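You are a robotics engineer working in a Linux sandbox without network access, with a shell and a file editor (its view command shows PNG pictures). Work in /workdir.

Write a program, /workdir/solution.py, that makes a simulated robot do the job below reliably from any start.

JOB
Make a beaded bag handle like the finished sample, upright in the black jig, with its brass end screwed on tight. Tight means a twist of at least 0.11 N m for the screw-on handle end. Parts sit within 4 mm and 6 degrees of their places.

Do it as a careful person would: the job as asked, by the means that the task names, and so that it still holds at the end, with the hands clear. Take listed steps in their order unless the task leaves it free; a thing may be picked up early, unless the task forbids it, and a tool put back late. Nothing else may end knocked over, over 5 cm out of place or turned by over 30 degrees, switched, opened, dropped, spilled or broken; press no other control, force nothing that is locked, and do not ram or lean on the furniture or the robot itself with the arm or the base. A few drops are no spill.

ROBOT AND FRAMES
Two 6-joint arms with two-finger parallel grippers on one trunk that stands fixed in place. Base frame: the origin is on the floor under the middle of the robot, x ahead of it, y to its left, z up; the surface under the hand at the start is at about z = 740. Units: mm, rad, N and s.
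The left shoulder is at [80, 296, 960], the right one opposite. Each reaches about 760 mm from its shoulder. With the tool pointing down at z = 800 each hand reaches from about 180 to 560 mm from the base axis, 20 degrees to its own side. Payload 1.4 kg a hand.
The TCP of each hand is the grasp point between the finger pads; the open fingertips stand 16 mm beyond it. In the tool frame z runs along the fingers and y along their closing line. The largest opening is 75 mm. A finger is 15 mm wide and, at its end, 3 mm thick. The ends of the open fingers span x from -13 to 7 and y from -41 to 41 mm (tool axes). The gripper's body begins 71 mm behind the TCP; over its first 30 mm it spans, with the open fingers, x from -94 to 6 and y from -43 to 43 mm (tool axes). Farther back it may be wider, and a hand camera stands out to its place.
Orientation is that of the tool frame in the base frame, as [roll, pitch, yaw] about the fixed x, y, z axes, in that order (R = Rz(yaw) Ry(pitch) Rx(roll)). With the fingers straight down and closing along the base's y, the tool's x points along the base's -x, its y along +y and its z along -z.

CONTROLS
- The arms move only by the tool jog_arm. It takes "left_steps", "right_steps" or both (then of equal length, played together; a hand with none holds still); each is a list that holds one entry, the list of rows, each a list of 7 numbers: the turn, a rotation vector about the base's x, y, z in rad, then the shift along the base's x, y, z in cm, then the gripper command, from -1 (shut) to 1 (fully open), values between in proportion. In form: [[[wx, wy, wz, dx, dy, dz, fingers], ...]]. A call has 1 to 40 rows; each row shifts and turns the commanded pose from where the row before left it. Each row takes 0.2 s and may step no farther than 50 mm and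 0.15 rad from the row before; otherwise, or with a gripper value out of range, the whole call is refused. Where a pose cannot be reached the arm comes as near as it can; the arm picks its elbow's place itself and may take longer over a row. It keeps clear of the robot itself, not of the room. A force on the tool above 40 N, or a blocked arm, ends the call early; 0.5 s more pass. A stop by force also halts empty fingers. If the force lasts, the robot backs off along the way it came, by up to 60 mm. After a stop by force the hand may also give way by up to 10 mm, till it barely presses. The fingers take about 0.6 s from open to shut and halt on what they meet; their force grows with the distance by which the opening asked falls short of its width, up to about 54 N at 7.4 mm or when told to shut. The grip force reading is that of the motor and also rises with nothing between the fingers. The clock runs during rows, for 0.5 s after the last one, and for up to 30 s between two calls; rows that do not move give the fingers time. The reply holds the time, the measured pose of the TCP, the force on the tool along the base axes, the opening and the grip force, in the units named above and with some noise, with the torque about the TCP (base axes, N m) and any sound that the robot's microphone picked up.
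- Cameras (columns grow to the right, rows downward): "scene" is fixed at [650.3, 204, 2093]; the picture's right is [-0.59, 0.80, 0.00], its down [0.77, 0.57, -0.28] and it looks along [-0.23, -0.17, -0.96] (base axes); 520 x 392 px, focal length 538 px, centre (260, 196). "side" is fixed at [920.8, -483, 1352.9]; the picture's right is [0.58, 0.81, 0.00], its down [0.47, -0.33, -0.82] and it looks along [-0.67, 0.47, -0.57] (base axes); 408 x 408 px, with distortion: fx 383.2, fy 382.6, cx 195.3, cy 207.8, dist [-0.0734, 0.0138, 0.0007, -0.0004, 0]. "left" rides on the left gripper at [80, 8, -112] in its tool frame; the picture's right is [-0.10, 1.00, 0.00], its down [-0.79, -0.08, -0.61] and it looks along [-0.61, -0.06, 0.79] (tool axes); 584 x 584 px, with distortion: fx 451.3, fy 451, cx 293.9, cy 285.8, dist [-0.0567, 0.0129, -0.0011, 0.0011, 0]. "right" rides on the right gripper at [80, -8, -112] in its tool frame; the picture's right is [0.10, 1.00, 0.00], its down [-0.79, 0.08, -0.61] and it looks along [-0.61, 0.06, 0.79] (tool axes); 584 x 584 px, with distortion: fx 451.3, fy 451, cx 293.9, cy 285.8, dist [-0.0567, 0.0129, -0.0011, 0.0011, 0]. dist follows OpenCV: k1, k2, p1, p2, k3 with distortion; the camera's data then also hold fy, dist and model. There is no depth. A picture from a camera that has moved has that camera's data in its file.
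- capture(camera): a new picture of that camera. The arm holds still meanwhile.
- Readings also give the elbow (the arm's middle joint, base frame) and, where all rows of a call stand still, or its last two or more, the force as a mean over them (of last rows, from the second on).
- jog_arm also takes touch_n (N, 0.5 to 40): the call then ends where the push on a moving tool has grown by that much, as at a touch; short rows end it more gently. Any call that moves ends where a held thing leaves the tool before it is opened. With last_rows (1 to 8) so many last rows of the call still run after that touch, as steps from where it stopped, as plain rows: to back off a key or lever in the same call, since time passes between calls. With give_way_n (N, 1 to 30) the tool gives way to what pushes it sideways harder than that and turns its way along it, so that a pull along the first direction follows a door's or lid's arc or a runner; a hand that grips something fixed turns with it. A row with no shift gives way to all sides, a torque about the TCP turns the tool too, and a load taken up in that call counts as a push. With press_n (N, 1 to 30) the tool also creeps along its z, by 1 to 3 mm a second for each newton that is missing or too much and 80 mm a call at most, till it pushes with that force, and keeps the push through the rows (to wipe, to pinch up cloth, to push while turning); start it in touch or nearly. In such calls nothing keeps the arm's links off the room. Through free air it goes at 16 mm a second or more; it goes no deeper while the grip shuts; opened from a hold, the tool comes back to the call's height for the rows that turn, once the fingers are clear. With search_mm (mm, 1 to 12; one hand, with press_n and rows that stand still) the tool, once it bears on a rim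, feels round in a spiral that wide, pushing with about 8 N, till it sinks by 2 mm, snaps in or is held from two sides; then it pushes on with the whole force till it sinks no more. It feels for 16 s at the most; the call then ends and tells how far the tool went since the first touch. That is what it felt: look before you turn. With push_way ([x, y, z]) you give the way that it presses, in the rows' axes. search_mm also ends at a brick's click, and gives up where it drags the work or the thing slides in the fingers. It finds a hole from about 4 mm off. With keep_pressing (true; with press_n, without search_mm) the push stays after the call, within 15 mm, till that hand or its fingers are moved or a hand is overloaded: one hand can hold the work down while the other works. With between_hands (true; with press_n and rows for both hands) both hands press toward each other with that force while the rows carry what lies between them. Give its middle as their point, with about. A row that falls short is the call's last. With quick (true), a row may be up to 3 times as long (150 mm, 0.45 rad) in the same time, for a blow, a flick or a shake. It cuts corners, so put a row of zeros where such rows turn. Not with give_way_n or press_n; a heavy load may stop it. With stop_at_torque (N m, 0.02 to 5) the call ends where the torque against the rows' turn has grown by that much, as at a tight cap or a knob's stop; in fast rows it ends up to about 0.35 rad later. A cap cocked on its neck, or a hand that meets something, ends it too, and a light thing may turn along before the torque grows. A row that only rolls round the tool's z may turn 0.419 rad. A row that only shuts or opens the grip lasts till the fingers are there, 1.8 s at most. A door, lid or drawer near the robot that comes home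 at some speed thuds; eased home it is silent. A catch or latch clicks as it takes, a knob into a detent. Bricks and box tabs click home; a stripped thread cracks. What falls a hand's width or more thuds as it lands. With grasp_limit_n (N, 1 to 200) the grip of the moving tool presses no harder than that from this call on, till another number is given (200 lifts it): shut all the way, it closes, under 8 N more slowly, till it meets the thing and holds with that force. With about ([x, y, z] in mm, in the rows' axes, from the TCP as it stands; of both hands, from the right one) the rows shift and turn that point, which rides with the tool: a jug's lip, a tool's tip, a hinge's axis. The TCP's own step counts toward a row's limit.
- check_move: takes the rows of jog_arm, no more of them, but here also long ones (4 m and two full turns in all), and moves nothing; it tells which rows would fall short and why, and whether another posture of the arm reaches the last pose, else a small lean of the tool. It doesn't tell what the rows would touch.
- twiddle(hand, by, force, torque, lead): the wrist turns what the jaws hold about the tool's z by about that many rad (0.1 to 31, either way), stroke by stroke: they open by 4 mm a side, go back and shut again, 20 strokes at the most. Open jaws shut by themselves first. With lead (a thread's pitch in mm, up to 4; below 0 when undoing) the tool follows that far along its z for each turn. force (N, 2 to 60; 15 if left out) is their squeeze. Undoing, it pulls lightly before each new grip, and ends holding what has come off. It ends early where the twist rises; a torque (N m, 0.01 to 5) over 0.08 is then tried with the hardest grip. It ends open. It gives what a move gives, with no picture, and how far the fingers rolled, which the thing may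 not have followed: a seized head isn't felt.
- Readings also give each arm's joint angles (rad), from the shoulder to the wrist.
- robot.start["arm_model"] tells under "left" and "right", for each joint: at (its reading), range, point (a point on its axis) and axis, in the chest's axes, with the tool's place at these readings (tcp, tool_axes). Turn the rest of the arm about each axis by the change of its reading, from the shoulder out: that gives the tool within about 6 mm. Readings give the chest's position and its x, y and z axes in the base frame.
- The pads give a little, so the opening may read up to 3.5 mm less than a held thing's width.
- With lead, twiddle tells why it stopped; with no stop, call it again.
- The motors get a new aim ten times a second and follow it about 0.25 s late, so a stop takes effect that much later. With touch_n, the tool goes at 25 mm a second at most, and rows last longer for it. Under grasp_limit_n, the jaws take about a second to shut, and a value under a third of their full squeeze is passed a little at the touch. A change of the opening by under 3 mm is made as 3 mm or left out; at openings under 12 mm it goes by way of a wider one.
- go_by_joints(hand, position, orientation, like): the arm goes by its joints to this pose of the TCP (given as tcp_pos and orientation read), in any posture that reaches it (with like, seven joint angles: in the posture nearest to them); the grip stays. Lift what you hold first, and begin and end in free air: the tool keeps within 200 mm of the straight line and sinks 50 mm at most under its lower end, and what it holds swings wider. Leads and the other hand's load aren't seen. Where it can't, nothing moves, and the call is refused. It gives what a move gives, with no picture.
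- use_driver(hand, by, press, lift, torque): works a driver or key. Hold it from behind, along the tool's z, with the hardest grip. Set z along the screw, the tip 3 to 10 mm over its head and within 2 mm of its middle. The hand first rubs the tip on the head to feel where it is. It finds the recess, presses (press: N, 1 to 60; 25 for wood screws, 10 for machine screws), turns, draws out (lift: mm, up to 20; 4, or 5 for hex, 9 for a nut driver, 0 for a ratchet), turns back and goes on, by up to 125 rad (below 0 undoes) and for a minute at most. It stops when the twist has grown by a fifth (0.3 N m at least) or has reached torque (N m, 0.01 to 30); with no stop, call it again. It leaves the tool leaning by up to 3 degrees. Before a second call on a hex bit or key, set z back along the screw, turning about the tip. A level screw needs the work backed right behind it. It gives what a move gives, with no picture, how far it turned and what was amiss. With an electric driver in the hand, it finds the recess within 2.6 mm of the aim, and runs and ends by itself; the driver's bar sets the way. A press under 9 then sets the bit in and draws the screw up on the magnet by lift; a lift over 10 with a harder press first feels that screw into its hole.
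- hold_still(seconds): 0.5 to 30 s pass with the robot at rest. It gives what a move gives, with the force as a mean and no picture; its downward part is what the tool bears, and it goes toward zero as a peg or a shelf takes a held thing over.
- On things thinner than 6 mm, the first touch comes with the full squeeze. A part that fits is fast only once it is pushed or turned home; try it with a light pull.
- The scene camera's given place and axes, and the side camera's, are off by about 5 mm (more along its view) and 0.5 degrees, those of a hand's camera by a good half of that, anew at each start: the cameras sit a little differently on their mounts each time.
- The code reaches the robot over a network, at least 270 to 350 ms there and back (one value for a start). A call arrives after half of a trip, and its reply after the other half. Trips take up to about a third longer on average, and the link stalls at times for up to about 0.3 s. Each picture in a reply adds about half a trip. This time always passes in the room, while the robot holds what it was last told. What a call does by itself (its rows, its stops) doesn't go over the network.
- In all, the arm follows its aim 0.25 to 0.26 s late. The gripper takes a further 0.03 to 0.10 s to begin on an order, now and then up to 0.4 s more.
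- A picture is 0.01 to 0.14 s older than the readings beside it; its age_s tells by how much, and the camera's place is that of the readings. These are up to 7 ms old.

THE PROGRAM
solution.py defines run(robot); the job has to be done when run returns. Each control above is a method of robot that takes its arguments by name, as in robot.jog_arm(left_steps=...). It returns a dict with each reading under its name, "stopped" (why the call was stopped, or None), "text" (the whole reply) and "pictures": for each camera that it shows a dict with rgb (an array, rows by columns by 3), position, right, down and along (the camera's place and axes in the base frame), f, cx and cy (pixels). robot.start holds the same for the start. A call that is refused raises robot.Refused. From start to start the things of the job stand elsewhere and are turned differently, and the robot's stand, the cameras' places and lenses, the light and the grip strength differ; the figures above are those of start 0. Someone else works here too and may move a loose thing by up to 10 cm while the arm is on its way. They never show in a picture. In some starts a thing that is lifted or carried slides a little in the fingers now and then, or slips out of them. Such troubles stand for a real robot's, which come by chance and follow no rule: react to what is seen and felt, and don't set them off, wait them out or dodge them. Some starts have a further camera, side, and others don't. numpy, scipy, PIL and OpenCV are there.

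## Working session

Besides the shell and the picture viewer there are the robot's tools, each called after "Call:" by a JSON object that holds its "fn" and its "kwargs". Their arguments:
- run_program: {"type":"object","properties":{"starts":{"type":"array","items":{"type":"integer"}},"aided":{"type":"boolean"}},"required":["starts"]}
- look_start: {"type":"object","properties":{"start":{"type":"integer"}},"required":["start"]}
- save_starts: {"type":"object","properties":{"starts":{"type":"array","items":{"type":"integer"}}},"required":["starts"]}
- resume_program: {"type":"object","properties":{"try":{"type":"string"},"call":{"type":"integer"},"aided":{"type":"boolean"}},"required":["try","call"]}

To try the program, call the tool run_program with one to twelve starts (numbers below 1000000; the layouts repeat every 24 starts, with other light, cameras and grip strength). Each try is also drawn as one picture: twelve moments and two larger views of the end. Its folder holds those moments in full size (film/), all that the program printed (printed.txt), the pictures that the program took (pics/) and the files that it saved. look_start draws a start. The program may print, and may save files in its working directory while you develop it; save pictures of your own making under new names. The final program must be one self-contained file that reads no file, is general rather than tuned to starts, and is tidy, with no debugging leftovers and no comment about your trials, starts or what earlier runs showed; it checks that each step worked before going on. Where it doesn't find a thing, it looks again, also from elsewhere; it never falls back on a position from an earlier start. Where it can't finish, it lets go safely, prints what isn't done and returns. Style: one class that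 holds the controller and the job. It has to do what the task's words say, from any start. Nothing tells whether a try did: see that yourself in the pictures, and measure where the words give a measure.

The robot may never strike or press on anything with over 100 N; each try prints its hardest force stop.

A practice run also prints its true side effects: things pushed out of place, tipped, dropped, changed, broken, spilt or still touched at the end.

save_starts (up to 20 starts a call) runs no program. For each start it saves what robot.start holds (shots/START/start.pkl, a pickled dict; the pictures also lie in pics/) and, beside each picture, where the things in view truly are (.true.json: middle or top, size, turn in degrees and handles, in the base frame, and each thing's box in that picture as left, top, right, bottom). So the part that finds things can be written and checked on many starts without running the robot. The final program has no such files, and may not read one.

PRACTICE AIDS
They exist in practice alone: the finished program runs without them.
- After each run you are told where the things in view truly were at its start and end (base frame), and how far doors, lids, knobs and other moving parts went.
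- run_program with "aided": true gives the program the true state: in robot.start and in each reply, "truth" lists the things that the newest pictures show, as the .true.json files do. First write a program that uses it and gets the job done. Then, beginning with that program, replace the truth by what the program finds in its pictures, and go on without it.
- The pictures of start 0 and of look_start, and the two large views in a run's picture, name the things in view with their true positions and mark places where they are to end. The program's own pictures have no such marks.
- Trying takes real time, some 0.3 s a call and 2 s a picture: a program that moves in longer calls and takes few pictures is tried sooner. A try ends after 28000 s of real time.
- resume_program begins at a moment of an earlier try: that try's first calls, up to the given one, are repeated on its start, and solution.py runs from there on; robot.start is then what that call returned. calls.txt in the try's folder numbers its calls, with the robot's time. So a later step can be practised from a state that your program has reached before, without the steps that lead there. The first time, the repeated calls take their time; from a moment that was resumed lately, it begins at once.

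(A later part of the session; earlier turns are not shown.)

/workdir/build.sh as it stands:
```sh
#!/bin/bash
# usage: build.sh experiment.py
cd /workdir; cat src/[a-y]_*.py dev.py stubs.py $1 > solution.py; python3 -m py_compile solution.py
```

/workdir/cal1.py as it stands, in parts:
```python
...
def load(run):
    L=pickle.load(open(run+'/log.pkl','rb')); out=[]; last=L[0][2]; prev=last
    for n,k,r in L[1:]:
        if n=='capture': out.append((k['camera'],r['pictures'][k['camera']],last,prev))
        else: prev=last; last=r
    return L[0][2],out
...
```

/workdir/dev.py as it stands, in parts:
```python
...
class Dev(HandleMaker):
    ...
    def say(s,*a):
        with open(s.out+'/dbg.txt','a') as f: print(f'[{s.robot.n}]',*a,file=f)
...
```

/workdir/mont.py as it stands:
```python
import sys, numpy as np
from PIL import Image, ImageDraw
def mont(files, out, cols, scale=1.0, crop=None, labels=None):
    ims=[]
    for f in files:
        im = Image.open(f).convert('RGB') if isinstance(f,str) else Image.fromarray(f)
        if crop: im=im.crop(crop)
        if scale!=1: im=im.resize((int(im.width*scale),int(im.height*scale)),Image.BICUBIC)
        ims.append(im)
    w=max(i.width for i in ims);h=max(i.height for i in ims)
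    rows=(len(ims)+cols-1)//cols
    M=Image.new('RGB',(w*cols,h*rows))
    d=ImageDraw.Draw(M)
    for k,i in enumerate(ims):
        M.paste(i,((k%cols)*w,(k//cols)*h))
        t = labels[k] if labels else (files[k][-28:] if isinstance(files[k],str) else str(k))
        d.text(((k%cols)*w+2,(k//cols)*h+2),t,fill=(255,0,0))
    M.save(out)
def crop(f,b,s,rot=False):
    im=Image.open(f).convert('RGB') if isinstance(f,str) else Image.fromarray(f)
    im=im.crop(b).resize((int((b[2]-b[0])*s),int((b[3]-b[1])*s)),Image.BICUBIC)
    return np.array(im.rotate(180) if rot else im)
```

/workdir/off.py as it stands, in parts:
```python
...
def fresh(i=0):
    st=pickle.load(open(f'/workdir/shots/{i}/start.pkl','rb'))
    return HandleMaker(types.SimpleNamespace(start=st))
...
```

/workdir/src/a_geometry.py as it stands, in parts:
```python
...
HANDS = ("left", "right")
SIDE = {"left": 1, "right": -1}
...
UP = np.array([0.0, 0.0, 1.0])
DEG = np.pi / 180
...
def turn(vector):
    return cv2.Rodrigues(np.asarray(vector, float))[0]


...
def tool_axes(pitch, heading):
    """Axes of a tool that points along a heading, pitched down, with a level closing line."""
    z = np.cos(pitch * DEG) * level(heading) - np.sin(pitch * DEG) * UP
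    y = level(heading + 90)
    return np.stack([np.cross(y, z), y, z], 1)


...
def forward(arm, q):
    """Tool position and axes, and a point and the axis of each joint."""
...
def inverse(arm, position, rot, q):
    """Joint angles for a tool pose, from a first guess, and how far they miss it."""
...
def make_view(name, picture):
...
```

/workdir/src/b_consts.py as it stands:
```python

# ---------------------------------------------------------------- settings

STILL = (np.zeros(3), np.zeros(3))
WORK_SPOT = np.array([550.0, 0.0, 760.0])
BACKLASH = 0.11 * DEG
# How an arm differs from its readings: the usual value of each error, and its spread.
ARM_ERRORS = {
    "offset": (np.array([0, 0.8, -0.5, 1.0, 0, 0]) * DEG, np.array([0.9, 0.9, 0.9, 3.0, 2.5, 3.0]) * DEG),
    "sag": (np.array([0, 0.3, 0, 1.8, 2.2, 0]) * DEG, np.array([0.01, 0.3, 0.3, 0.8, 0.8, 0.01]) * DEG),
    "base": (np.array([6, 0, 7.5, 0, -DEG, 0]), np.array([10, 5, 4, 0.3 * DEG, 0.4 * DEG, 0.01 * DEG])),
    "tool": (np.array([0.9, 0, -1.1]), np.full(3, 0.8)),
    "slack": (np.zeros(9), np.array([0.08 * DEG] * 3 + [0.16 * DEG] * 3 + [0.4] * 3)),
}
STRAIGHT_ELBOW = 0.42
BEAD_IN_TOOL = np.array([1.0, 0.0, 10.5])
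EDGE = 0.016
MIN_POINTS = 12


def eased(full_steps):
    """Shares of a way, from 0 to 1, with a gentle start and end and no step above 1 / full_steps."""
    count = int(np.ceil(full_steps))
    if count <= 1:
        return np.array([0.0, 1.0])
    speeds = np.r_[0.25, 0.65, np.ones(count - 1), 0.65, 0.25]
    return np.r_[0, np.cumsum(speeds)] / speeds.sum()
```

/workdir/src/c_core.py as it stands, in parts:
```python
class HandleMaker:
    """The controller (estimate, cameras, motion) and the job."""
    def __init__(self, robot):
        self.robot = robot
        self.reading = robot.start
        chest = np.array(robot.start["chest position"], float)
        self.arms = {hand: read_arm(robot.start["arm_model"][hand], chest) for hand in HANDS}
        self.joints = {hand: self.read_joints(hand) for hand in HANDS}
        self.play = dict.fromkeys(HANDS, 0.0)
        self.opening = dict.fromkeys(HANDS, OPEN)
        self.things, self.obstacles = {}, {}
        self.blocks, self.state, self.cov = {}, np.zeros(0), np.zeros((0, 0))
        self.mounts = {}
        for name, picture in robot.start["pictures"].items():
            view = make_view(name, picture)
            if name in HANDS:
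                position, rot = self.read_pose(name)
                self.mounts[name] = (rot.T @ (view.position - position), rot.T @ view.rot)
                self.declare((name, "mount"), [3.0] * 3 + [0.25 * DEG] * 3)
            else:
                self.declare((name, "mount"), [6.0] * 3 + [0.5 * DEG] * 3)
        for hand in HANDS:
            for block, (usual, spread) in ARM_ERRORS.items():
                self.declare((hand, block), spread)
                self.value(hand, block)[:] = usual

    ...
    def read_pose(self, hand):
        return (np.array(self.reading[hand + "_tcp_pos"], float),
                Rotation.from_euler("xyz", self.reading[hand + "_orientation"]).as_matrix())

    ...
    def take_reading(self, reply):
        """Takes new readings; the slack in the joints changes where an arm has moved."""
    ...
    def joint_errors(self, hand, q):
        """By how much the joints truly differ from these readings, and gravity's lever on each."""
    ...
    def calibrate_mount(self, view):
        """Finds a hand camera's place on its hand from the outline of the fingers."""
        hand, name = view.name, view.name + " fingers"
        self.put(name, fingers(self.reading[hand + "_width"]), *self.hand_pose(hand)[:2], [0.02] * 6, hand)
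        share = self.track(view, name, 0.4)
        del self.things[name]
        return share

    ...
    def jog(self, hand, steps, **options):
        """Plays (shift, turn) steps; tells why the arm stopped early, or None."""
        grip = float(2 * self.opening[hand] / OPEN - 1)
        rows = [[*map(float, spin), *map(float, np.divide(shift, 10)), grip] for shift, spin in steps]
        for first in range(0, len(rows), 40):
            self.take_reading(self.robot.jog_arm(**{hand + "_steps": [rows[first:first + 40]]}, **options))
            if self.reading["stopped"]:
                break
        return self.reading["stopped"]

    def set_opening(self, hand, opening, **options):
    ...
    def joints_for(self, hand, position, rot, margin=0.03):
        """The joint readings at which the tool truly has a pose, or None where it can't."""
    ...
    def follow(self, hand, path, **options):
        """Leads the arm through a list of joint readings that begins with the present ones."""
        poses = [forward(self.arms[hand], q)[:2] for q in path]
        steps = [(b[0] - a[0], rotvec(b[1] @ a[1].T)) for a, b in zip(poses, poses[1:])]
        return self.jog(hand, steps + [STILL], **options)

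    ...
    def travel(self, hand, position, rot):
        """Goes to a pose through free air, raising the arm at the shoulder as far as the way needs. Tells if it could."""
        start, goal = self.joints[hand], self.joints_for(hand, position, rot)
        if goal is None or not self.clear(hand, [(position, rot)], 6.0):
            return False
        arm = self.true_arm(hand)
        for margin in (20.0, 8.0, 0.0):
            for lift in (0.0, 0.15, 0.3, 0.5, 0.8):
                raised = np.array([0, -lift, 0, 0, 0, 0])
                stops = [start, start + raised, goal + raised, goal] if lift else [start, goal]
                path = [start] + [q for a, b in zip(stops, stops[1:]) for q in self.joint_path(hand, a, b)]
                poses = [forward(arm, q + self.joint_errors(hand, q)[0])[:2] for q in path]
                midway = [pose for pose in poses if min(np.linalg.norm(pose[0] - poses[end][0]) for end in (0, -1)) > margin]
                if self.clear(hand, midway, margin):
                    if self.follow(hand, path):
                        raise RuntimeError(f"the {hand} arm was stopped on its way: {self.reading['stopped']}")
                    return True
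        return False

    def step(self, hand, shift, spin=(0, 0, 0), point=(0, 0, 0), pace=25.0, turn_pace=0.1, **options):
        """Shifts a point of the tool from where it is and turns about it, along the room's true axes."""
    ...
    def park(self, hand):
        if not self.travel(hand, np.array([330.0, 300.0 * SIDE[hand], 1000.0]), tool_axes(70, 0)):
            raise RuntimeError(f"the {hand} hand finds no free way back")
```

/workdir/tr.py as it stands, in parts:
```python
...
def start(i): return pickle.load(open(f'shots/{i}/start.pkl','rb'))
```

```bash
cd /workdir && cat off.py show.py last.sh tr.py; grep -v "track" runs/013_start9/dbg.txt | cut -c1-230 | tail -50
```

```text
import pickle,types,time,glob
src=''.join(open(f).read() for f in sorted(glob.glob('/workdir/src/[a-y]_*.py')))
exec(src)
np.set_printoptions(precision=2,suppress=True,linewidth=170)
def fresh(i=0):
    st=pickle.load(open(f'/workdir/shots/{i}/start.pkl','rb'))
    return HandleMaker(types.SimpleNamespace(start=st))
exec(open('/workdir/dev.py').read())
import shutil
def replay(run):
    L=pickle.load(open(glob.glob(f'/workdir/runs/{run}*/log.pkl')[0],'rb'))
    shutil.rmtree('/workdir/runs/off',ignore_errors=True); os.makedirs('/workdir/runs/off')
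    s=Dev(types.SimpleNamespace(start=L[0][2],n=0,last_truth=None)); s.out='/workdir/runs/off'
    for h in HANDS: s.calibrate_mount(make_view(h,L[0][2]['pictures'][h]))
    def gen():
        for i,(n,k,r) in enumerate(L):
            s.robot.n=i
            if 'truth' in r: s.robot.last_truth=r['truth']
            if n=='capture':
                v=make_view(k['camera'],r['pictures'][k['camera']]); s.aim(v); yield i,v
            elif i: s.take_reading(r); yield i,None
    return s,gen()
import sys,glob
from mont import *
# show.py run lo hi [cols] [filter]
run=sys.argv[1]; lo,hi=int(sys.argv[2]),int(sys.argv[3]); cols=int(sys.argv[4]) if len(sys.argv)>4 else 4; flt=sys.argv[5] if len(sys.argv)>5 else ''
fs=[f for f in sorted(glob.glob(f'/workdir/runs/{run}*/dbg/*{flt}*.jpg')) if lo<=int(f.split('/')[-1][:4])<=hi]
ims=[]
W=1400//cols
for f in fs:
    im=Image.open(f); k=min(W/im.width,W/im.height); ims.append(np.array(im.resize((int(im.width*k),int(im.height*k)),Image.LANCZOS)))
mont(ims,'/workdir/v/a.png',cols,labels=[f.split('/')[-1][:-4] for f in fs]); print(len(fs))
#!/bin/bash
ls -d /workdir/runs/0* | tail -${1:-1}
import json,glob,pickle,numpy as np
def truth(i):
    T={}
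    for f in glob.glob(f'shots/{i}/pics/*.true.json'):
        for t in json.load(open(f))['things']:
            T[(t['name'],tuple(t['centre']))]=t
    return list(T.values())
def start(i): return pickle.load(open(f'shots/{i}/start.pkl','rb'))
[2] jog left n=30 [-114.86  166.97   45.66] -> [393.8  293.13 916.84] pitch 69.6 head 0.1 F [-0.3, 0.1, -0.2] T [0.03, 0.01, 0.01] w 75.0 0.1  
[4] jog right n=3 [0. 0. 0.] -> [479.84   9.79 839.66] pitch 19.3 head -10.8 F [-0.2, 0.1, -0.9] T [-0.01, 0.01, 0.03] w 75.0 0.1  
[5] jog right n=30 [   7.53 -112.64  165.46] -> [ 479.07  -99.07 1014.16] pitch 59.4 head 58.8 F [-1.0, -0.5, -0.9] T [-0.01, 0.0, 0.0] w 75.0 0.1  
[5] watch True
[7] jog left n=3 [0. 0. 0.] -> [394.   294.55 915.15] pitch 69.8 head 0.3 F [-0.1, -0.7, -0.4] T [0.02, -0.02, 0.01] w 36.1 0.1  
[8] jog left n=3 [0. 0. 0.] -> [394.   294.55 915.15] pitch 69.8 head 0.3 F [-1.1, 0.1, 0.0] T [-0.01, 0.02, 0.02] w 36.1 0.1  
[9] jog left n=9 [113.62 -15.51 -88.72] -> [509.38 281.26 823.76] pitch 46.8 head -2.6 F [0.2, 0.8, 1.1] T [0.01, 0.02, 0.0] w 36.1 0.1  
[11] jog left n=6 [ -1.45  -0.91 -30.79] -> [509.53 280.41 793.24] pitch 46.9 head -2.8 F [-1.5, 0.0, 1.5] T [-0.01, 0.04, 0.03] w 36.1 0.0  
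[13] jog left n=2 [ -0.41  -0.47 -14.33] -> [508.17 279.1  777.75] pitch 47.2 head -2.8 F [0.2, 0.0, 0.3] T [-0.03, 0.03, -0.03] w 36.1 0.0  
[15] jog left n=2 [  0.02   0.92 -10.84] -> [509.56 278.93 767.88] pitch 47.0 head -2.8 F [1.6, -0.3, 0.3] T [0.02, 0.01, 0.01] w 36.1 0.0  
[16] jog left n=3 [0. 0. 0.] -> [509.05 279.04 766.76] pitch 47.0 head -2.8 F [0.0, -0.5, -0.4] T [-0.01, 0.02, -0.04] w 19.0 28.4 {'grasp_limit_n': 30} 
[17] jog left n=7 [ 0.12  0.   13.92] -> [507.29 279.02 777.14] pitch 47.2 head -2.9 F [0.4, -0.1, -0.4] T [0.01, -0.04, 0.03] w 19.0 27.5  
[18] jog left n=7 [ 0.58 -0.   59.68] -> [506.49 279.1  835.58] pitch 47.5 head -2.9 F [-0.9, -0.1, -1.8] T [-0.03, 0.03, 0.01] w 19.0 27.5  
[23] jog left n=18 [  39.67 -285.73  169.83] -> [ 544.06   -0.08 1009.09] pitch 47.0 head -2.9 F [-1.2, 1.0, -0.4] T [0.03, 0.0, 0.0] w 19.0 27.5  
[26] jog left n=2 [  0.15  -0.81 -19.18] -> [544.77  -1.26 985.34] pitch 47.4 head -2.8 F [1.6, -1.7, 0.0] T [0.03, 0.04, -0.01] w 18.8 27.5  
[29] jog left n=2 [-2.27  0.    7.4 ] -> [544.57  -2.42 997.2 ] pitch 46.9 head -2.8 F [-0.2, -0.1, -1.0] T [0.0, -0.01, -0.01] w 18.8 26.3  
[32] jog left n=2 [-2.65  0.86 -5.21] -> [542.5   -0.37 985.29] pitch 47.8 head -2.8 F [2.2, -1.2, 1.2] T [-0.01, 0.03, -0.05] w 18.8 26.5  
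[35] jog left n=2 [ 0.03 -1.32  6.76] -> [543.45  -2.84 999.81] pitch 46.9 head -2.9 F [-5.4, 4.2, -2.7] T [-0.02, -0.04, -0.04] w 18.5 25.0  
[40] jog left n=2 [-1.51  0.58 -4.24] -> [542.57  -1.38 988.01] pitch 47.5 head -2.9 F [1.2, -1.0, 1.0] T [0.0, 0.0, -0.02] w 18.5 28.3  
[42] [{'name': 'small round bead', 'centre': [551.0, 1.0, 979.0], 'size': [21.0, 21.0, 18.0], 'yaw': -71.0, 'tilt': 8, 'foot_top_z': [968.0, 990.0]}, {'name': 'small round bead', 'centre': [510.0, 406.0, 759.0], 'size': [21.0, 21.
[43] jog left n=9 [ -0.    -0.18 -16.27] -> [542.89  -2.11 986.38] pitch 47.5 head -2.9 F [1.7, -1.0, 1.0] T [0.05, 0.03, -0.02] w 18.5 28.0 {'touch_n': 6} 
[46] jog left n=12 [ -0.37  -1.26 -94.14] -> [543.41  -2.23 986.14] pitch 47.5 head -2.9 F [2.7, -1.7, 0.7] T [0.04, 0.03, -0.02] w 18.5 28.6  
[47] jog left n=3 [0. 0. 0.] -> [543.29  -2.81 990.22] pitch 47.4 head -3.0 F [0.0, 0.0, -0.9] T [0.01, 0.04, -0.01] w 36.4 0.1   heard=thud
[48] jog left n=7 [-50.82  31.68  14.18] -> [ 491.26   28.74 1003.8 ] pitch 47.8 head -3.2 F [0.9, -0.5, 0.6] T [0.0, 0.07, -0.02] w 36.4 0.1  
[49] [{'name': 'small round bead', 'centre': [550.0, 1.0, 793.0], 'size': [21.0, 21.0, 18.0], 'yaw': -33.0, 'tilt': 0, 'foot_top_z': [784.0, 802.0]}, {'name': 'small round bead', 'centre': [510.0, 406.0, 759.0], 'size': [21.0, 21.
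[49] BEAD brown True
[50] jog left n=3 [0. 0. 0.] -> [ 491.44   28.99 1003.8 ] pitch 47.6 head -2.8 F [1.4, -0.3, 0.3] T [0.0, 0.01, 0.0] w 40.3 0.1  
[51] jog left n=3 [0. 0. 0.] -> [ 491.44   28.99 1003.8 ] pitch 47.6 head -2.8 F [1.6, -0.1, -0.1] T [0.0, 0.02, -0.05] w 40.3 0.0  
[51] BEAD teal False
[52] jog left n=3 [0. 0. 0.] -> [ 491.34   28.99 1003.8 ] pitch 47.6 head -2.8 F [1.5, -0.7, 0.6] T [0.01, 0.02, -0.01] w 40.3 0.0  
[53] jog left n=3 [0. 0. 0.] -> [ 491.34   28.99 1003.8 ] pitch 47.6 head -2.8 F [1.6, -0.7, 0.2] T [0.03, 0.02, -0.02] w 40.3 0.1  
[53] BEAD white False
[53] CHECKPOINT b3 call 53
```

```bash
cd /workdir && python3 -c "
import pickle
L=pickle.load(open('runs/013_start9/log.pkl','rb'))
for i,(n,k,r) in enumerate(L):
    if n=='jog_arm' and 'left_steps' in k and i>20:
        print(i, r['text'][:330].replace('\n',' | '))
" | tail -14
```

```text
23 time_s: 151.6 | left_tcp_pos: [549.0, -6.3, 1015.6] | left_orientation: [-3.119, 0.787, 3.121] | left_force: [-1.2, 1.0, -0.4] | left_torque: [0.03, 0.0, 0.0] | left_width: 19.0 | left_gripper_force: 27.5 | left_joint angles: [0.642, 0.848, 0.0, 0.614, 0.984, 1.976, 0.464] | left_elbow: [234.8, 169.1, 1135.0] | right_tcp_pos: [486.9, -90.5, 1020.
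26 time_s: 154.3 | left_tcp_pos: [550.2, -7.2, 990.5] | left_orientation: [-3.131, 0.777, 3.114] | left_force: [1.6, -1.7, 0.0] | left_torque: [0.03, 0.04, -0.01] | left_width: 18.8 | left_gripper_force: 27.5 | left_joint angles: [0.642, 0.826, 0.0, 0.752, 0.883, 1.977, 0.464] | left_elbow: [231.0, 172.0, 1139.1] | right_tcp_pos: [486.9, -90.5, 1020
29 time_s: 156.9 | left_tcp_pos: [548.8, -7.8, 1003.5] | left_orientation: [-3.121, 0.787, 3.121] | left_force: [-0.2, -0.1, -1.0] | left_torque: [0.0, -0.01, -0.01] | left_width: 18.8 | left_gripper_force: 26.3 | left_joint angles: [0.646, 0.824, 0.0, 0.707, 0.918, 1.979, 0.466] | left_elbow: [231.0, 172.0, 1139.1] | right_tcp_pos: [486.9, -90.5, 1
32 time_s: 159.4 | left_tcp_pos: [545.5, -5.5, 991.7] | left_orientation: [-3.136, 0.771, 3.11] | left_force: [2.2, -1.2, 1.2] | left_torque: [-0.01, 0.03, -0.05] | left_width: 18.8 | left_gripper_force: 26.5 | left_joint angles: [0.646, 0.803, 0.0, 0.784, 0.881, 1.979, 0.466] | left_elbow: [227.9, 173.9, 1142.9] | right_tcp_pos: [486.9, -90.5, 1020
35 time_s: 161.9 | left_tcp_pos: [545.9, -7.6, 1006.6] | left_orientation: [-3.119, 0.787, 3.121] | left_force: [-5.4, 4.2, -2.7] | left_torque: [-0.02, -0.04, -0.04] | left_width: 18.5 | left_gripper_force: 25.0 | left_joint angles: [0.648, 0.808, 0.0, 0.723, 0.916, 1.979, 0.468] | left_elbow: [228.0, 173.1, 1141.9] | right_tcp_pos: [486.9, -90.5, 
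40 time_s: 166.3 | left_tcp_pos: [544.4, -6.2, 994.6] | left_orientation: [-3.129, 0.777, 3.114] | left_force: [1.2, -1.0, 1.0] | left_torque: [0.0, 0.0, -0.02] | left_width: 18.5 | left_gripper_force: 28.3 | left_joint angles: [0.648, 0.794, 0.0, 0.792, 0.874, 1.979, 0.468] | left_elbow: [226.0, 174.0, 1145.0] | right_tcp_pos: [486.9, -90.5, 1020.1
43 time_s: 169.2 | left_tcp_pos: [544.4, -6.7, 993.8] | left_orientation: [-3.128, 0.777, 3.114] | left_force: [1.7, -1.0, 1.0] | left_torque: [0.05, 0.03, -0.02] | left_width: 18.5 | left_gripper_force: 28.0 | left_joint angles: [0.648, 0.792, 0.0, 0.799, 0.869, 1.979, 0.468] | left_elbow: [226.0, 174.9, 1146.1] | left hand out of reach, approached
46 time_s: 171.7 | left_tcp_pos: [544.4, -6.7, 993.8] | left_orientation: [-3.128, 0.777, 3.114] | left_force: [2.7, -1.7, 0.7] | left_torque: [0.04, 0.03, -0.02] | left_width: 18.5 | left_gripper_force: 28.6 | left_joint angles: [0.648, 0.792, 0.0, 0.799, 0.869, 1.979, 0.468] | left_elbow: [226.0, 174.9, 1146.1] | left hand out of reach, approached
47 time_s: 173.4 | left_tcp_pos: [544.8, -6.8, 997.8] | left_orientation: [-3.122, 0.78, 3.117] | left_force: [0.0, 0.0, -0.9] | left_mean force: [-1.28, 1.2, -0.86] | left_torque: [0.01, 0.04, -0.01] | left_width: 36.4 | left_gripper_force: 0.1 | left_joint angles: [0.648, 0.792, 0.0, 0.785, 0.878, 1.977, 0.468] | left_elbow: [225.9, 175.1, 1145.0]
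48 time_s: 175.6 | left_tcp_pos: [493.4, 24.1, 1010.2] | left_orientation: [-3.124, 0.773, 3.112] | left_force: [0.9, -0.5, 0.6] | left_torque: [0.0, 0.07, -0.02] | left_width: 36.4 | left_gripper_force: 0.1 | left_joint angles: [0.66, 0.489, 0.0, 1.223, 0.752, 1.981, 0.478] | left_elbow: [174.0, 212.0, 1193.1] | right_tcp_pos: [487.0, -90.5, 1020.0
50 time_s: 177.8 | left_tcp_pos: [493.5, 24.4, 1010.2] | left_orientation: [-3.129, 0.776, 3.115] | left_force: [1.4, -0.3, 0.3] | left_mean force: [1.77, -0.82, 0.68] | left_torque: [0.0, 0.01, 0.0] | left_width: 40.3 | left_gripper_force: 0.1 | left_joint angles: [0.661, 0.489, 0.0, 1.225, 0.752, 1.99, 0.482] | left_elbow: [174.0, 210.9, 1193.0] | r
51 time_s: 179.2 | left_tcp_pos: [493.5, 24.4, 1010.2] | left_orientation: [-3.129, 0.776, 3.115] | left_force: [1.6, -0.1, -0.1] | left_mean force: [1.3, -0.89, 0.4] | left_torque: [0.0, 0.02, -0.05] | left_width: 40.3 | left_gripper_force: 0.0 | left_joint angles: [0.661, 0.489, 0.0, 1.225, 0.752, 1.99, 0.482] | left_elbow: [174.0, 210.9, 1193.0] | 
52 time_s: 180.9 | left_tcp_pos: [493.4, 24.4, 1010.2] | left_orientation: [-3.129, 0.776, 3.115] | left_force: [1.5, -0.7, 0.6] | left_mean force: [1.08, -0.73, 0.41] | left_torque: [0.01, 0.02, -0.01] | left_width: 40.3 | left_gripper_force: 0.0 | left_joint angles: [0.661, 0.489, 0.0, 1.225, 0.752, 1.99, 0.482] | left_elbow: [174.0, 210.9, 1193.0
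53 time_s: 182.3 | left_tcp_pos: [493.4, 24.4, 1010.2] | left_orientation: [-3.129, 0.776, 3.115] | left_force: [1.6, -0.7, 0.2] | left_mean force: [1.32, -1.04, 0.45] | left_torque: [0.03, 0.02, -0.02] | left_width: 40.3 | left_gripper_force: 0.1 | left_joint angles: [0.661, 0.489, 0.0, 1.225, 0.752, 1.99, 0.482] | left_elbow: [174.0, 210.9, 1193.0
```

```bash
cd /workdir && python3 -c "
import pickle
L=pickle.load(open('runs/013_start9/log.pkl','rb'))
for i in (26,43,46):
    print(i, L[i][2]['text'][300:900]); print({k:v for k,v in L[i][2].items() if k not in ('text','truth','pictures') and not k.startswith(('left_','right_'))})
print(L[0][2]['arm_model']['left'])
"; python3 show.py 013 20 49 4
```

```text
26 t_tcp_pos: [486.9, -90.5, 1020.2]
right_orientation: [-3.096, 0.609, -2.023]
right_force: [-0.4, -0.2, -0.8]
right_torque: [0.03, -0.01, -0.01]
right_width: 75.0
right_gripper_force: 0.1
right_joint angles: [0.386, 0.483, 0.0, 1.117, 1.033, 1.215, -0.627]
right_elbow: [192.1, -246.1, 1194.0]
left joints allow a turn about the tool's z of: [0.0, -1.571]
chest position: [0.0, -0.0, 959.9]
chest axes: [[1.0, 0.0, 0.0], [0.0, 1.0, 0.0], [0.0, 0.0, 1.0]]
{'stopped': None, 'time_s': 154.3, "left joints allow a turn about the tool's z of": [0.0, -1.571], 'chest position': [0.0, -0.0, 959.9], 'chest axes': [[1.0, 0.0, 0.0], [0.0, 1.0, 0.0], [0.0, 0.0, 1.0]]}
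43  hand out of reach, approached as far as the arm can: row 3 (row 3: the arm would meet the other arm; short by 3.0 mm and 0.0 rad)
right_tcp_pos: [487.0, -90.5, 1020.1]
right_orientation: [-3.096, 0.609, -2.023]
right_force: [-0.4, 0.1, -0.6]
right_torque: [0.02, -0.03, -0.03]
right_width: 75.0
right_gripper_force: 0.0
right_joint angles: [0.386, 0.485, 0.0, 1.117, 1.033, 1.215, -0.627]
right_elbow: [192.9, -246.0, 1194.1]
left joints allow a turn about the tool's z of: [0.0, -1.571]
chest position: [0.0, -0.0, 959.9]
chest axes: [[1.0, 0.0, 0.0], [0.0, 1.0, 0.0], [0.0, 0.0, 1.0]]
{'stopped': None, 'time_s': 169.2, 'left hand out of reach, approached as far as the arm can': 'row 3 (row 3: the arm would meet the other arm; short by 3.0 mm and 0.0 rad)', "left joints allow a turn about the tool's z of": [0.0, -1.571], 'chest position': [0.0, -0.0, 959.9], 'chest axes': [[1.0, 0.0, 0.0], [0.0, 1.0, 0.0], [0.0, 0.0, 1.0]]}
46  hand out of reach, approached as far as the arm can: row 2 (row 2: the arm would meet the other arm; short by 7.0 mm and 0.0 rad)
right_tcp_pos: [487.0, -90.5, 1020.0]
right_orientation: [-3.096, 0.609, -2.023]
right_force: [0.1, -1.1, -0.2]
right_torque: [-0.01, 0.01, 0.01]
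right_width: 75.0
right_gripper_force: 0.1
right_joint angles: [0.386, 0.485, 0.0, 1.117, 1.033, 1.215, -0.627]
right_elbow: [192.9, -246.0, 1194.1]
left joints allow a turn about the tool's z of: [0.0, -1.571]
chest position: [0.0, -0.0, 959.9]
chest axes: [[1.0, 0.0, 0.0], [0.0, 1.0, 0.0], [0.0, 0.0, 1.0]]
{'stopped': None, 'time_s': 171.7, 'left hand out of reach, approached as far as the arm can': 'row 2 (row 2: the arm would meet the other arm; short by 7.0 mm and 0.0 rad)', "left joints allow a turn about the tool's z of": [0.0, -1.571], 'chest position': [0.0, -0.0, 959.9], 'chest axes': [[1.0, 0.0, 0.0], [0.0, 1.0, 0.0], [0.0, 0.0, 1.0]]}
{'at': [-0.76585, 0.0672, 0.0, 1.72159, 1.3439, 1.57568, -0.7655], 'range': [[-2.58309, 3.01942], [-1.53589, 2.05949], [0.0, 0.0], [0.03491, 3.05433], [-1.53589, 1.53589], [0.03491, 3.10669], [-2.05949, 2.05949]], 'point': [[60.0, 300.0, -40.9], [74.4, 313.8, 0.0], [74.4, 313.8, 0.0], [87.2, 326.1, 263.4], [269.0, 500.9, 269.0], [297.9, 528.8, 195.4], [269.6, 501.7, 159.7]], 'axis': [[0.0, 0.0, -1.0], [-0.6931, 0.7208, 0.0], [0.0, 0.0, 0.0], [-0.6931, 0.7208, 0.0], [-0.6931, 0.7208, 0.0], [0.7208, 0.6931, 0.009], [-0.0031, -0.0098, 0.9999]], 'slides': [False, False, False, False, False, False, False], 'tcp': [226.0, 503.0, 28.6], 'tool_axes': [[-1.0, -0.0003, -0.0031], [-0.0004, 1.0, 0.0098], [0.0031, 0.0098, -0.9999]]}
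33
```

View /workdir/start0/pics/000_side.png

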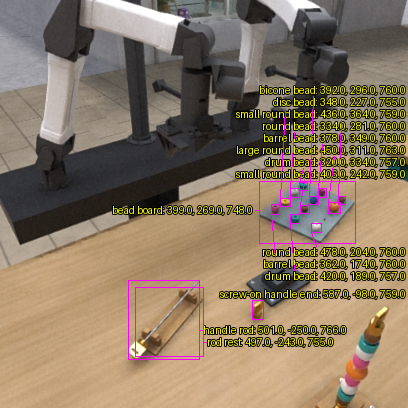

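```bash
cd /workdir
cat > lag.py <<'E'
from off import *
import sys
def series(run,hand):
    L=pickle.load(open(f'/workdir/runs/{run}/log.pkl','rb'))
    s=HandleMaker(types.SimpleNamespace(start=L[0][2])); arm=s.arms[hand]
    p,R=s.read_pose(hand); qc=s.joints[hand].copy(); out=[]
    for i,(n,k,r) in enumerate(L):
        if n!='jog_arm': continue
        q0=s.joints[hand].copy(); s.take_reading(r)
        if hand+'_steps' not in k: continue
        path=[qc]
        for row in k[hand+'_steps'][0]:
            p=p+10*np.array(row[3:6]); R=turn(row[:3])@R; qc=inverse(arm,p,R,qc)[0]; path.append(qc)
        out.append((i,np.array(path),q0,s.joints[hand].copy(),r['stopped'] or [v for kk,v in r.items() if 'out of reach' in kk]))
    return s,out
if __name__=='__main__':
    s,out=series(sys.argv[1],sys.argv[2])
    for i,path,q0,q,st in out[:int(sys.argv[3])]:
        print('%3d'%i,'dcmd',' '.join('%6.1f'%v for v in (path[-1]-path[0])/DEG),' e',' '.join('%5.2f'%v for v in (path[-1]-q)/DEG),'S' if st else '')
E
python3 lag.py 012_start9 right 30; python3 lag.py 010_start2 left 25
```

```text
  1 dcmd  -46.5  -31.3   27.8  -16.9    0.3  -46.5  e -0.25 -0.23  0.24 -0.38 -0.06 -0.22 
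 11 dcmd   34.7   34.4  -23.7  -15.1    3.5    9.2  e  0.18  0.59 -0.30 -0.29  0.09  0.24 
 13 dcmd   12.7   14.7   10.4  -37.6   30.2   29.3  e  0.15  0.38 -0.21  0.10  0.20  0.31 
 15 dcmd  -28.3    1.6  -11.1   18.8  -68.2  -90.1  e -0.21  0.40 -0.03 -0.18 -0.56 -0.20 
 17 dcmd    1.7  -38.5   42.3  -16.7   16.2   29.4  e -0.12 -0.20  0.27 -0.52 -0.04  0.02 
 19 dcmd  -20.3  -12.9  -17.4   47.9   16.2   18.9  e -0.13 -0.09 -0.20  0.20 -0.08  0.20 
 21 dcmd   -9.8    4.3   21.6  -17.4  -22.5  -60.5  e -0.05  0.34  0.15 -0.40 -0.02 -0.16 
 23 dcmd    0.0    0.0    0.0    0.0    0.0    0.0  e -0.15  0.32  0.17 -0.40 -0.02 -0.15 
 24 dcmd   30.6   28.0   -8.3   -7.1   41.9  -29.7  e  0.03  0.39 -0.12 -0.17  0.20 -0.27 
 26 dcmd    0.5    4.6    2.0   -5.8    0.4    0.5  e -0.01  0.32  0.03 -0.10  0.16  0.07 
 28 dcmd    0.0    2.2    1.1   -3.3   -0.0    0.0  e  0.07  0.31 -0.09 -0.07  0.15  0.11 
 30 dcmd    0.0    2.1    0.1   -2.2   -0.0    0.0  e  0.13  0.30 -0.03 -0.09  0.15  0.17 
 31 dcmd    0.0    0.0    0.0    0.0    0.0    0.0  e  0.16  0.33 -0.19  0.14  0.16  0.13 
 32 dcmd   -0.0   -2.5   -0.5    3.0    0.0   -0.0  e  0.07 -0.46 -0.20  0.27  0.13  0.11 
 33 dcmd   -0.1   -9.3   -3.9   13.2    0.0   -0.1  e -0.09 -0.31 -0.27  0.15  0.13  0.07 
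 34 dcmd   -0.0   -4.7   -4.3    9.0    0.0   -0.0  e -0.12 -0.30 -0.41  0.14  0.12 -0.01 
 35 dcmd   20.0   20.7  -15.1  -70.6   19.0  107.7  e  0.09  0.19 -0.44 -0.75  0.08  0.26 
 41 dcmd    2.4    6.7   -6.2    4.2   11.1    8.3  e  0.16 -0.11 -0.37 -0.07  0.39  0.58 
 44 dcmd    0.1    1.2    1.1   -2.2    0.1    0.1  e  0.21  0.17 -0.29 -0.20  0.54  0.58 
 47 dcmd    0.0   -0.2    0.3   -0.1    0.0    0.0  e  0.22 -0.01 -0.42  0.02  0.55  0.64 
 50 dcmd    0.0    0.1   -0.2    0.1    0.0    0.0  e  0.21  0.09 -0.63  0.16  0.58  0.69 
 53 dcmd    0.0    2.6    0.6   -3.2    0.0    0.0  e  0.14  0.09 -0.26 -0.20  0.27  0.65 
 56 dcmd    0.0    2.8    0.3   -3.0    0.0    0.0  e  0.30  0.55 -0.30 -0.22  0.13  0.72 
 59 dcmd    0.0    0.0    0.0    0.0    0.0    0.0  e  0.22  0.55 -0.24 -0.47  0.11  0.46 
 60 dcmd    6.5   -7.5    8.6    4.0    5.3    6.2  e  0.21 -0.43 -0.28  0.89  0.40  0.74 
  2 dcmd   70.9   -1.2   41.2  -91.8   -2.7  129.9  e -0.40  0.05 -0.13  0.06 -0.63 -0.15 
  4 dcmd  -27.4   23.3  -28.3   20.3  -45.1 -137.3  e  0.06  0.14  0.11 -0.18 -0.00  0.10 
  6 dcmd   25.7   31.6  -70.2   58.6   47.1   44.6  e  0.25  0.35 -0.09  0.01  0.31  0.37 
  8 dcmd  -26.0  -16.7   24.5   -1.0  -38.1  -74.6  e -0.10 -0.58  0.20 -0.13 -0.31 -0.06 
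 10 dcmd   15.8    5.6    2.2  -22.9    8.6   27.1  e  0.23  0.47 -0.70  0.49  0.35  0.12 
 12 dcmd   18.2  -41.8   62.8  -41.4   35.5  124.0  e  0.37 -0.20 -0.23  0.25  0.19  0.19 
 14 dcmd    7.7   39.0  -80.1   70.7   17.5  -82.6  e  0.12  0.87 -1.17  0.76  0.17 -0.07 
 16 dcmd  -21.1   20.5  -21.2    0.8  -41.4  -36.5  e  0.02  0.66 -1.51  0.74 -0.14  0.01 
 18 dcmd   -9.9  -19.6   43.3  -33.3  -11.2   66.3  e  0.05 -0.74  0.70 -0.68 -0.17  0.43 
 20 dcmd   11.1  -46.9   66.4  -45.0   19.1   62.6  e  0.30 -0.40  0.05 -0.00  0.32  0.21 
 22 dcmd  -17.1   41.7  -82.1   82.0  -14.2 -153.8  e -0.07  0.23 -0.58  0.63 -0.11 -0.34 
 24 dcmd    5.1  -17.4   65.9  -90.3   -8.0   44.0  e  0.40 -0.50  0.16  0.01  0.09  0.33 
 26 dcmd   21.9  -11.4   -4.9   31.7   42.2   10.4  e  0.36 -0.15 -0.38  0.65  0.33  0.25 
 28 dcmd   16.0   32.1  -37.5   18.1   28.5  -31.0  e  0.21  0.27 -0.34  0.44  0.17 -0.03 
 30 dcmd  -11.5  -24.0    6.1   12.5  -23.0   69.6  e  0.05 -0.42 -0.33  0.35 -0.19  0.40 
 32 dcmd  -32.8    4.2    0.4    7.5  -40.5  -79.8  e -0.14  0.21 -0.05  0.28 -0.53 -0.36 
 34 dcmd   48.9   28.2  -35.2   16.0   71.2  136.5  e  0.19  0.52 -0.70  0.10  0.30  0.02 
 36 dcmd  -24.4    4.9   -5.2   -9.2  -41.2  -66.2  e -0.16  0.24 -0.50  0.39 -0.22 -0.09 
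 38 dcmd   -4.3   -5.3   -1.8    8.1   -9.7  -32.1  e  0.06 -0.21 -0.70  0.65  0.05 -0.15 
 40 dcmd    9.9  -23.6   52.8  -48.5   20.0   36.0  e  0.30 -0.29 -0.16 -0.00  0.15  0.26 
 42 dcmd   -9.7   15.6  -33.4   28.5  -21.2  -32.6  e  0.04  0.41 -0.49  0.48  0.01 -0.14 
 44 dcmd   -5.6  -33.4   45.9  -18.3   -3.8   -4.0  e -0.04 -0.22  0.06 -0.28 -0.24 -0.29 
 46 dcmd  -20.2   43.5  -48.0   28.9  -40.1  -66.6  e -0.09  0.39 -0.29  0.31 -0.43 -0.10 
 48 dcmd   19.9  -42.3   48.9  -36.6   37.9   67.3  e  0.48 -0.46  0.08 -0.05  0.57  0.48 
 50 dcmd  -13.2   27.0  -30.9   16.7  -32.7  -43.8  e  0.03  0.28 -0.05 -0.01 -0.30 -0.05 
```

```bash
cd /workdir && cat > x7.py <<'E'
def experiment(s):
    for h in HANDS: s.calibrate_mount(make_view(h,s.robot.start['pictures'][h]))
    rng=np.random.default_rng(1)
    s.park('right'); s.park('left')
    for h,poses in (('left',[((545,0,1000),46,-32),((450,250,860),48,-5)]),('right',[((545,0,990),32,32),((550,-150,830),40,15)])):
        for p,pitch,head in poses:
            p=np.array(p,float); s.say('travel',s.travel(h,p,tool_axes(pitch,head)))
            off=np.zeros(3)
            for i in range(36):
                d=rng.normal(size=3)*rng.choice([1.5,4,10])*(rng.random(3)<0.7)-0.3*off; off+=d
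                s.step(h,d)
        s.park(h)
E
./build.sh x7.py
```

```text
(no output)
```

Call:
{"fn": "run_program", "kwargs": {"starts": [9,2,17], "aided": true}}

```text
start 9: the program ran to its end; ended at 212 s after 152 calls; force stops 0; side effects: none; picture: runs/014_start9/film.png
truly, at the start (base frame, mm): handle rod middle [380.0, -251.0, 766.0], turned -159.0 degrees; small round bead middle [515.0, 281.0, 759.0], turned -59.0 degrees; drum bead middle [407.0, 344.0, 757.0], turned -59.0 degrees; round bead middle [595.0, 264.0, 760.0], turned -59.0 degrees; barrel bead middle [492.0, 203.0, 760.0], turned -59.0 degrees; large round bead middle [538.0, 359.0, 763.0], turned -59.0 degrees; barrel bead middle [459.0, 375.0, 760.0], turned -59.0 degrees; round bead middle [436.0, 297.0, 760.0], turned -59.0 degrees; drum bead middle [543.0, 234.0, 757.0], turned -59.0 degrees; small round bead middle [510.0, 406.0, 759.0], turned -59.0 degrees; screw-on handle end middle [509.0, -168.0, 759.0], turned -82.0 degrees; rod rest middle [377.0, -244.0, 755.0], turned -69.0 degrees; bicone bead middle [487.0, 328.0, 760.0], turned -59.0 degrees; disc bead middle [464.0, 250.0, 755.0], turned -59.0 degrees; bead board middle [501.0, 304.0, 748.0], turned -59.0 degrees
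truly, at the end (base frame, mm): handle rod middle [380.0, -251.0, 766.0], turned -159.0 degrees; small round bead middle [515.0, 281.0, 759.0], turned -59.0 degrees; drum bead middle [407.0, 344.0, 757.0], turned -59.0 degrees; round bead middle [595.0, 264.0, 760.0], turned -59.0 degrees; barrel bead middle [492.0, 203.0, 760.0], turned -59.0 degrees; large round bead middle [538.0, 359.0, 763.0], turned -59.0 degrees; barrel bead middle [459.0, 375.0, 760.0], turned -59.0 degrees; round bead middle [436.0, 297.0, 760.0], turned -59.0 degrees; drum bead middle [543.0, 234.0, 757.0], turned -59.0 degrees; small round bead middle [510.0, 406.0, 759.0], turned -59.0 degrees; screw-on handle end middle [509.0, -168.0, 759.0], turned -82.0 degrees; rod rest middle [377.0, -244.0, 755.0], turned -69.0 degrees; disc bead middle [464.0, 250.0, 755.0], turned -59.0 degrees; bicone bead middle [487.0, 328.0, 760.0], turned -59.0 degrees; bead board middle [501.0, 304.0, 748.0], turned -59.0 degrees

start 2: the program ran to its end; ended at 214 s after 152 calls; force stops 0; side effects: none; picture: runs/014_start2/film.png
truly, at the start (base frame, mm): handle rod middle [504.0, -323.0, 766.0], turned 172.0 degrees; small round bead middle [539.0, 170.0, 759.0], turned -82.0 degrees; drum bead middle [464.0, 270.0, 757.0], turned -82.0 degrees; round bead middle [606.0, 124.0, 760.0], turned -82.0 degrees; barrel bead middle [487.0, 107.0, 760.0], turned -82.0 degrees; large round bead middle [590.0, 233.0, 763.0], turned -82.0 degrees; barrel bead middle [523.0, 279.0, 760.0], turned -82.0 degrees; round bead middle [472.0, 216.0, 760.0], turned -82.0 degrees; drum bead middle [547.0, 115.0, 757.0], turned -82.0 degrees; small round bead middle [583.0, 287.0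, 759.0], turned -82.0 degrees; screw-on handle end middle [534.0, -148.0, 759.0], turned -90.0 degrees; rod rest middle [504.0, -316.0, 755.0], turned -98.0 degrees; disc bead middle [479.0, 161.0, 755.0], turned -82.0 degrees; bicone bead middle [531.0, 224.0, 760.0], turned -82.0 degrees; bead board middle [535.0, 197.0, 748.0], turned -82.0 degrees
truly, at the end (base frame, mm): handle rod middle [504.0, -323.0, 766.0], turned 172.0 degrees; small round bead middle [539.0, 170.0, 759.0], turned -82.0 degrees; drum bead middle [464.0, 270.0, 757.0], turned -82.0 degrees; round bead middle [606.0, 124.0, 760.0], turned -82.0 degrees; barrel bead middle [487.0, 107.0, 760.0], turned -82.0 degrees; large round bead middle [590.0, 233.0, 763.0], turned -82.0 degrees; barrel bead middle [523.0, 279.0, 760.0], turned -82.0 degrees; round bead middle [472.0, 216.0, 760.0], turned -82.0 degrees; drum bead middle [547.0, 115.0, 757.0], turned -82.0 degrees; small round bead middle [583.0, 287.0, 759.0], turned -82.0 degrees; screw-on handle end middle [534.0, -148.0, 759.0], turned -90.0 degrees; rod rest middle [504.0, -316.0, 755.0], turned -98.0 degrees; disc bead middle [479.0, 161.0, 755.0], turned -82.0 degrees; bicone bead middle [531.0, 224.0, 760.0], turned -82.0 degrees; bead board middle [535.0, 197.0, 748.0], turned -82.0 degrees

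start 17: the program ran to its end; ended at 223 s after 152 calls; force stops 0; side effects: none; picture: runs/014_start17/film.png
truly, at the start (base frame, mm): handle rod middle [370.0, -181.0, 766.0], turned -167.0 degrees; small round bead middle [493.0, 221.0, 759.0], turned -111.0 degrees; drum bead middle [476.0, 345.0, 757.0], turned -111.0 degrees; round bead middle [530.0, 148.0, 760.0], turned -111.0 degrees; barrel bead middle [418.0, 191.0, 760.0], turned -111.0 degrees; large round bead middle [569.0, 251.0, 763.0], turned -111.0 degrees; barrel bead middle [532.0, 324.0, 760.0], turned -111.0 degrees; round bead middle [457.0, 293.0, 760.0], turned -111.0 degrees; drum bead middle [474.0, 169.0, 757.0], turned -111.0 degrees; small round bead middle [588.0, 302.0, 759.0], turned -111.0 degrees; screw-on handle end middle [660.0, -161.0, 759.0], turned -108.0 degrees; disc bead middle [437.0, 242.0, 755.0], turned -111.0 degrees; rod rest middle [368.0, -174.0, 755.0], turned -77.0 degrees; bicone bead middle [513.0, 272.0, 760.0], turned -111.0 degrees; bead board middle [503.0, 246.0, 748.0], turned -111.0 degrees
truly, at the end (base frame, mm): handle rod middle [370.0, -181.0, 766.0], turned -167.0 degrees; small round bead middle [493.0, 221.0, 759.0], turned -111.0 degrees; drum bead middle [476.0, 345.0, 757.0], turned -111.0 degrees; round bead middle [530.0, 148.0, 760.0], turned -111.0 degrees; barrel bead middle [418.0, 191.0, 760.0], turned -111.0 degrees; large round bead middle [569.0, 251.0, 763.0], turned -111.0 degrees; barrel bead middle [532.0, 324.0, 760.0], turned -111.0 degrees; round bead middle [457.0, 293.0, 760.0], turned -111.0 degrees; drum bead middle [474.0, 169.0, 757.0], turned -111.0 degrees; small round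 bead middle [588.0, 302.0, 759.0], turned -111.0 degrees; screw-on handle end middle [660.0, -161.0, 759.0], turned -108.0 degrees; disc bead middle [437.0, 242.0, 755.0], turned -111.0 degrees; rod rest middle [368.0, -174.0, 755.0], turned -77.0 degrees; bicone bead middle [513.0, 272.0, 760.0], turned -111.0 degrees; bead board middle [503.0, 246.0, 748.0], turned -111.0 degrees
```

```bash
cd /workdir && cat > lag2.py <<'E'
from lag import *
from scipy.optimize import minimize
for run in ('014_start9','014_start2','014_start17'):
  for hand in HANDS:
    s,out=series(run,hand)
    small=[j for j,o in enumerate(out) if np.abs(o[1][-1]-o[1][0]).max()<0.2]
    groups=np.split(np.array(small),np.where(np.diff(small)>1)[0]+1)
    for g in groups:
        if len(g)<20: continue
        seq=[out[j] for j in [g[0]-1,*g]]
        def sim(w):
            u=np.zeros(6); U=[]
            for o in seq:
                for d in np.diff(o[1],axis=0): u=np.clip(u+d,-w,w)
                U.append(u)
            return np.array(U)
        E=np.array([o[1][-1]-o[3] for o in seq])
        W=[];r0=[];r1=[]
        ws=np.arange(0,0.8,0.02)*DEG
        res=np.array([np.diff(E-sim(np.full(6,w)),axis=0).std(0) for w in ws])
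        w=ws[res.argmin(0)]
        q=seq[1][3]; p,R,P,A=forward(s.arms[hand],q); J=np.cross(A,p-P).T
        print(run[4:],hand[0],'w',w/DEG,'res',res.min(0)/DEG,'xyz',(np.diff(E,axis=0)@J.T).std(0),'->',(np.diff(E-sim(w),axis=0)@J.T).std(0))
E
python3 lag2.py
```

```text
start9 l w [0.12 0.46 0.22 0.18 0.18 0.18] res [0.07 0.17 0.34 0.24 0.09 0.07] xyz [0.89 1.14 3.36] -> [0.74 0.51 1.68]
start9 l w [0.08 0.28 0.22 0.14 0.16 0.12] res [0.11 0.12 0.13 0.17 0.11 0.08] xyz [1.35 0.82 2.18] -> [0.74 0.67 0.78]
start9 r w [0.12 0.4  0.22 0.24 0.16 0.22] res [0.1  0.11 0.2  0.14 0.11 0.05] xyz [0.88 1.05 3.27] -> [0.67 0.77 1.27]
start9 r w [0.1  0.36 0.22 0.16 0.1  0.12] res [0.09 0.14 0.13 0.17 0.08 0.06] xyz [1.19 1.08 3.08] -> [0.81 0.65 1.31]
start2 l w [0.14 0.42 0.18 0.16 0.2  0.2 ] res [0.09 0.17 0.29 0.17 0.08 0.08] xyz [1.08 1.28 2.95] -> [0.75 0.75 1.34]
start2 l w [0.1  0.26 0.2  0.2  0.14 0.14] res [0.11 0.13 0.14 0.16 0.1  0.09] xyz [1.41 0.8  1.95] -> [0.77 0.59 0.72]
start2 r w [0.12 0.48 0.26 0.22 0.12 0.2 ] res [0.11 0.12 0.24 0.19 0.09 0.09] xyz [0.97 1.27 3.06] -> [0.65 0.92 1.31]
start2 r w [0.1  0.4  0.18 0.2  0.1  0.14] res [0.09 0.11 0.19 0.16 0.07 0.06] xyz [1.4  1.1  3.68] -> [0.91 0.64 1.24]
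start17 l w [0.12 0.4  0.12 0.18 0.14 0.14] res [0.09 0.12 0.28 0.17 0.11 0.07] xyz [0.84 1.27 3.5 ] -> [0.74 0.79 1.28]
start17 l w [0.1  0.28 0.24 0.1  0.12 0.12] res [0.1  0.11 0.12 0.14 0.08 0.08] xyz [1.31 0.87 1.9 ] -> [0.76 0.68 0.8 ]
start17 r w [0.12 0.4  0.24 0.22 0.12 0.2 ] res [0.1  0.11 0.18 0.17 0.11 0.08] xyz [1.11 1.06 2.72] -> [0.69 0.75 0.85]
start17 r w [0.12 0.38 0.24 0.26 0.16 0.14] res [0.09 0.1  0.2  0.2  0.11 0.06] xyz [1.39 1.04 3.21] -> [0.99 0.7  1.05]
```

```bash
cd /workdir && python3 - <<'E'
import re
p='src/b_consts.py'; t=open(p).read()
t=t.replace('STRAIGHT_ELBOW = 0.42\n','# By how much friction keeps each joint behind its command; at the shoulder it grows with the load.\nLAG = np.array([0.11, 0.33, 0.21, 0.18, 0.14, 0.16]) * DEG\nSTRAIGHT_ELBOW = 0.42\n')
t=t.replace('def eased(','''class Setback(Exception):
    """A step did not work and has to be tried anew."""


def require(condition, trouble):
    if not condition:
        raise Setback(trouble)


def eased(''')
open(p,'w').write(t)
p='src/c_core.py'; t=open(p).read()
t=t.replace('''        self.opening = dict''','''        self.lag = {hand: np.zeros(6) for hand in HANDS}
        self.opening = dict''')
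t=t.replace('''            if self.reading["stopped"]:
                break
        return self.reading["stopped"]
''','''            halt = self.reading["stopped"] or next((why for key, why in self.reading.items() if "out of reach" in key), None)
            if halt:
                return halt
        return None
''')
t=t.replace('''        """Leads the arm through a list of joint readings that begins with the present ones."""
        poses = [forward(self.arms[hand], q)[:2] for q in path]
''','''        """Leads the arm through a list of joint readings that begins with the present ones, making up for friction."""
        at, poses = path[0], []
        for q in path:
            lag = LAG * [1, self.joint_errors(hand, q)[1][1], 1, 1, 1, 1]
            moves = np.abs(q - at) > 0.25 * lag
            self.lag[hand] = np.where(moves, np.sign(q - at) * lag, self.lag[hand])
            at = np.where(moves, q, at)
            poses.append(forward(self.arms[hand], at + self.lag[hand])[:2])
''')
t=t.replace('''                    if self.follow(hand, path):
                        raise RuntimeError(f"the {hand} arm was stopped on its way: {self.reading['stopped']}")
                    return True
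''','''                    halt = self.follow(hand, path)
                    require(not halt, f"the {hand} arm was stopped on its way: {halt}")
                    return True
''')
open(p,'w').write(t)
E
python3 - <<'E'
import os; os.chdir('/workdir')
from off import *
s=fresh(0)
for h in HANDS:
  for p,pitch,head in (((545,0,1000),46,-32*SIDE[h]),((450,250*SIDE[h],860),48,0),((550,-150*SIDE[h]*-1,830),40,0)):
    q=s.joints_for(h,np.array(p,float),tool_axes(pitch,head)); print(h,q,s.joint_errors(h,q)[1])
tip=np.array([550,0,966.])
for z in (10,25,40,70):
    print(z,[p for p in range(60,30,-1) if s.joints_for('left',tip+z*UP-tool_axes(p,-32)@BEAD_IN_TOOL,tool_axes(p,-32)) is not None][:1])
E
```

```text
left [0.55 0.67 1.   0.69 1.56 0.  ] [ 0.    1.64  1.09  0.26  0.   -0.  ]
left [ 0.16  0.16  2.3  -0.07  1.68  0.12] [ 0.    1.06  0.92  0.25 -0.01 -0.  ]
left [ 0.37  0.58  1.91 -0.21  1.85  0.25] [ 0.    1.41  0.93  0.27 -0.02 -0.  ]
right [0.55 0.67 1.   0.69 1.56 0.  ] [0.   1.64 1.09 0.26 0.   0.  ]
right [ 0.16  0.16  2.3  -0.07  1.68  0.12] [ 0.    1.06  0.92  0.25 -0.01  0.  ]
right [ 0.37  0.58  1.91 -0.21  1.85  0.25] [ 0.    1.41  0.93  0.28 -0.02  0.  ]
10 [55]
25 [54]
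40 [52]
70 [48]
```

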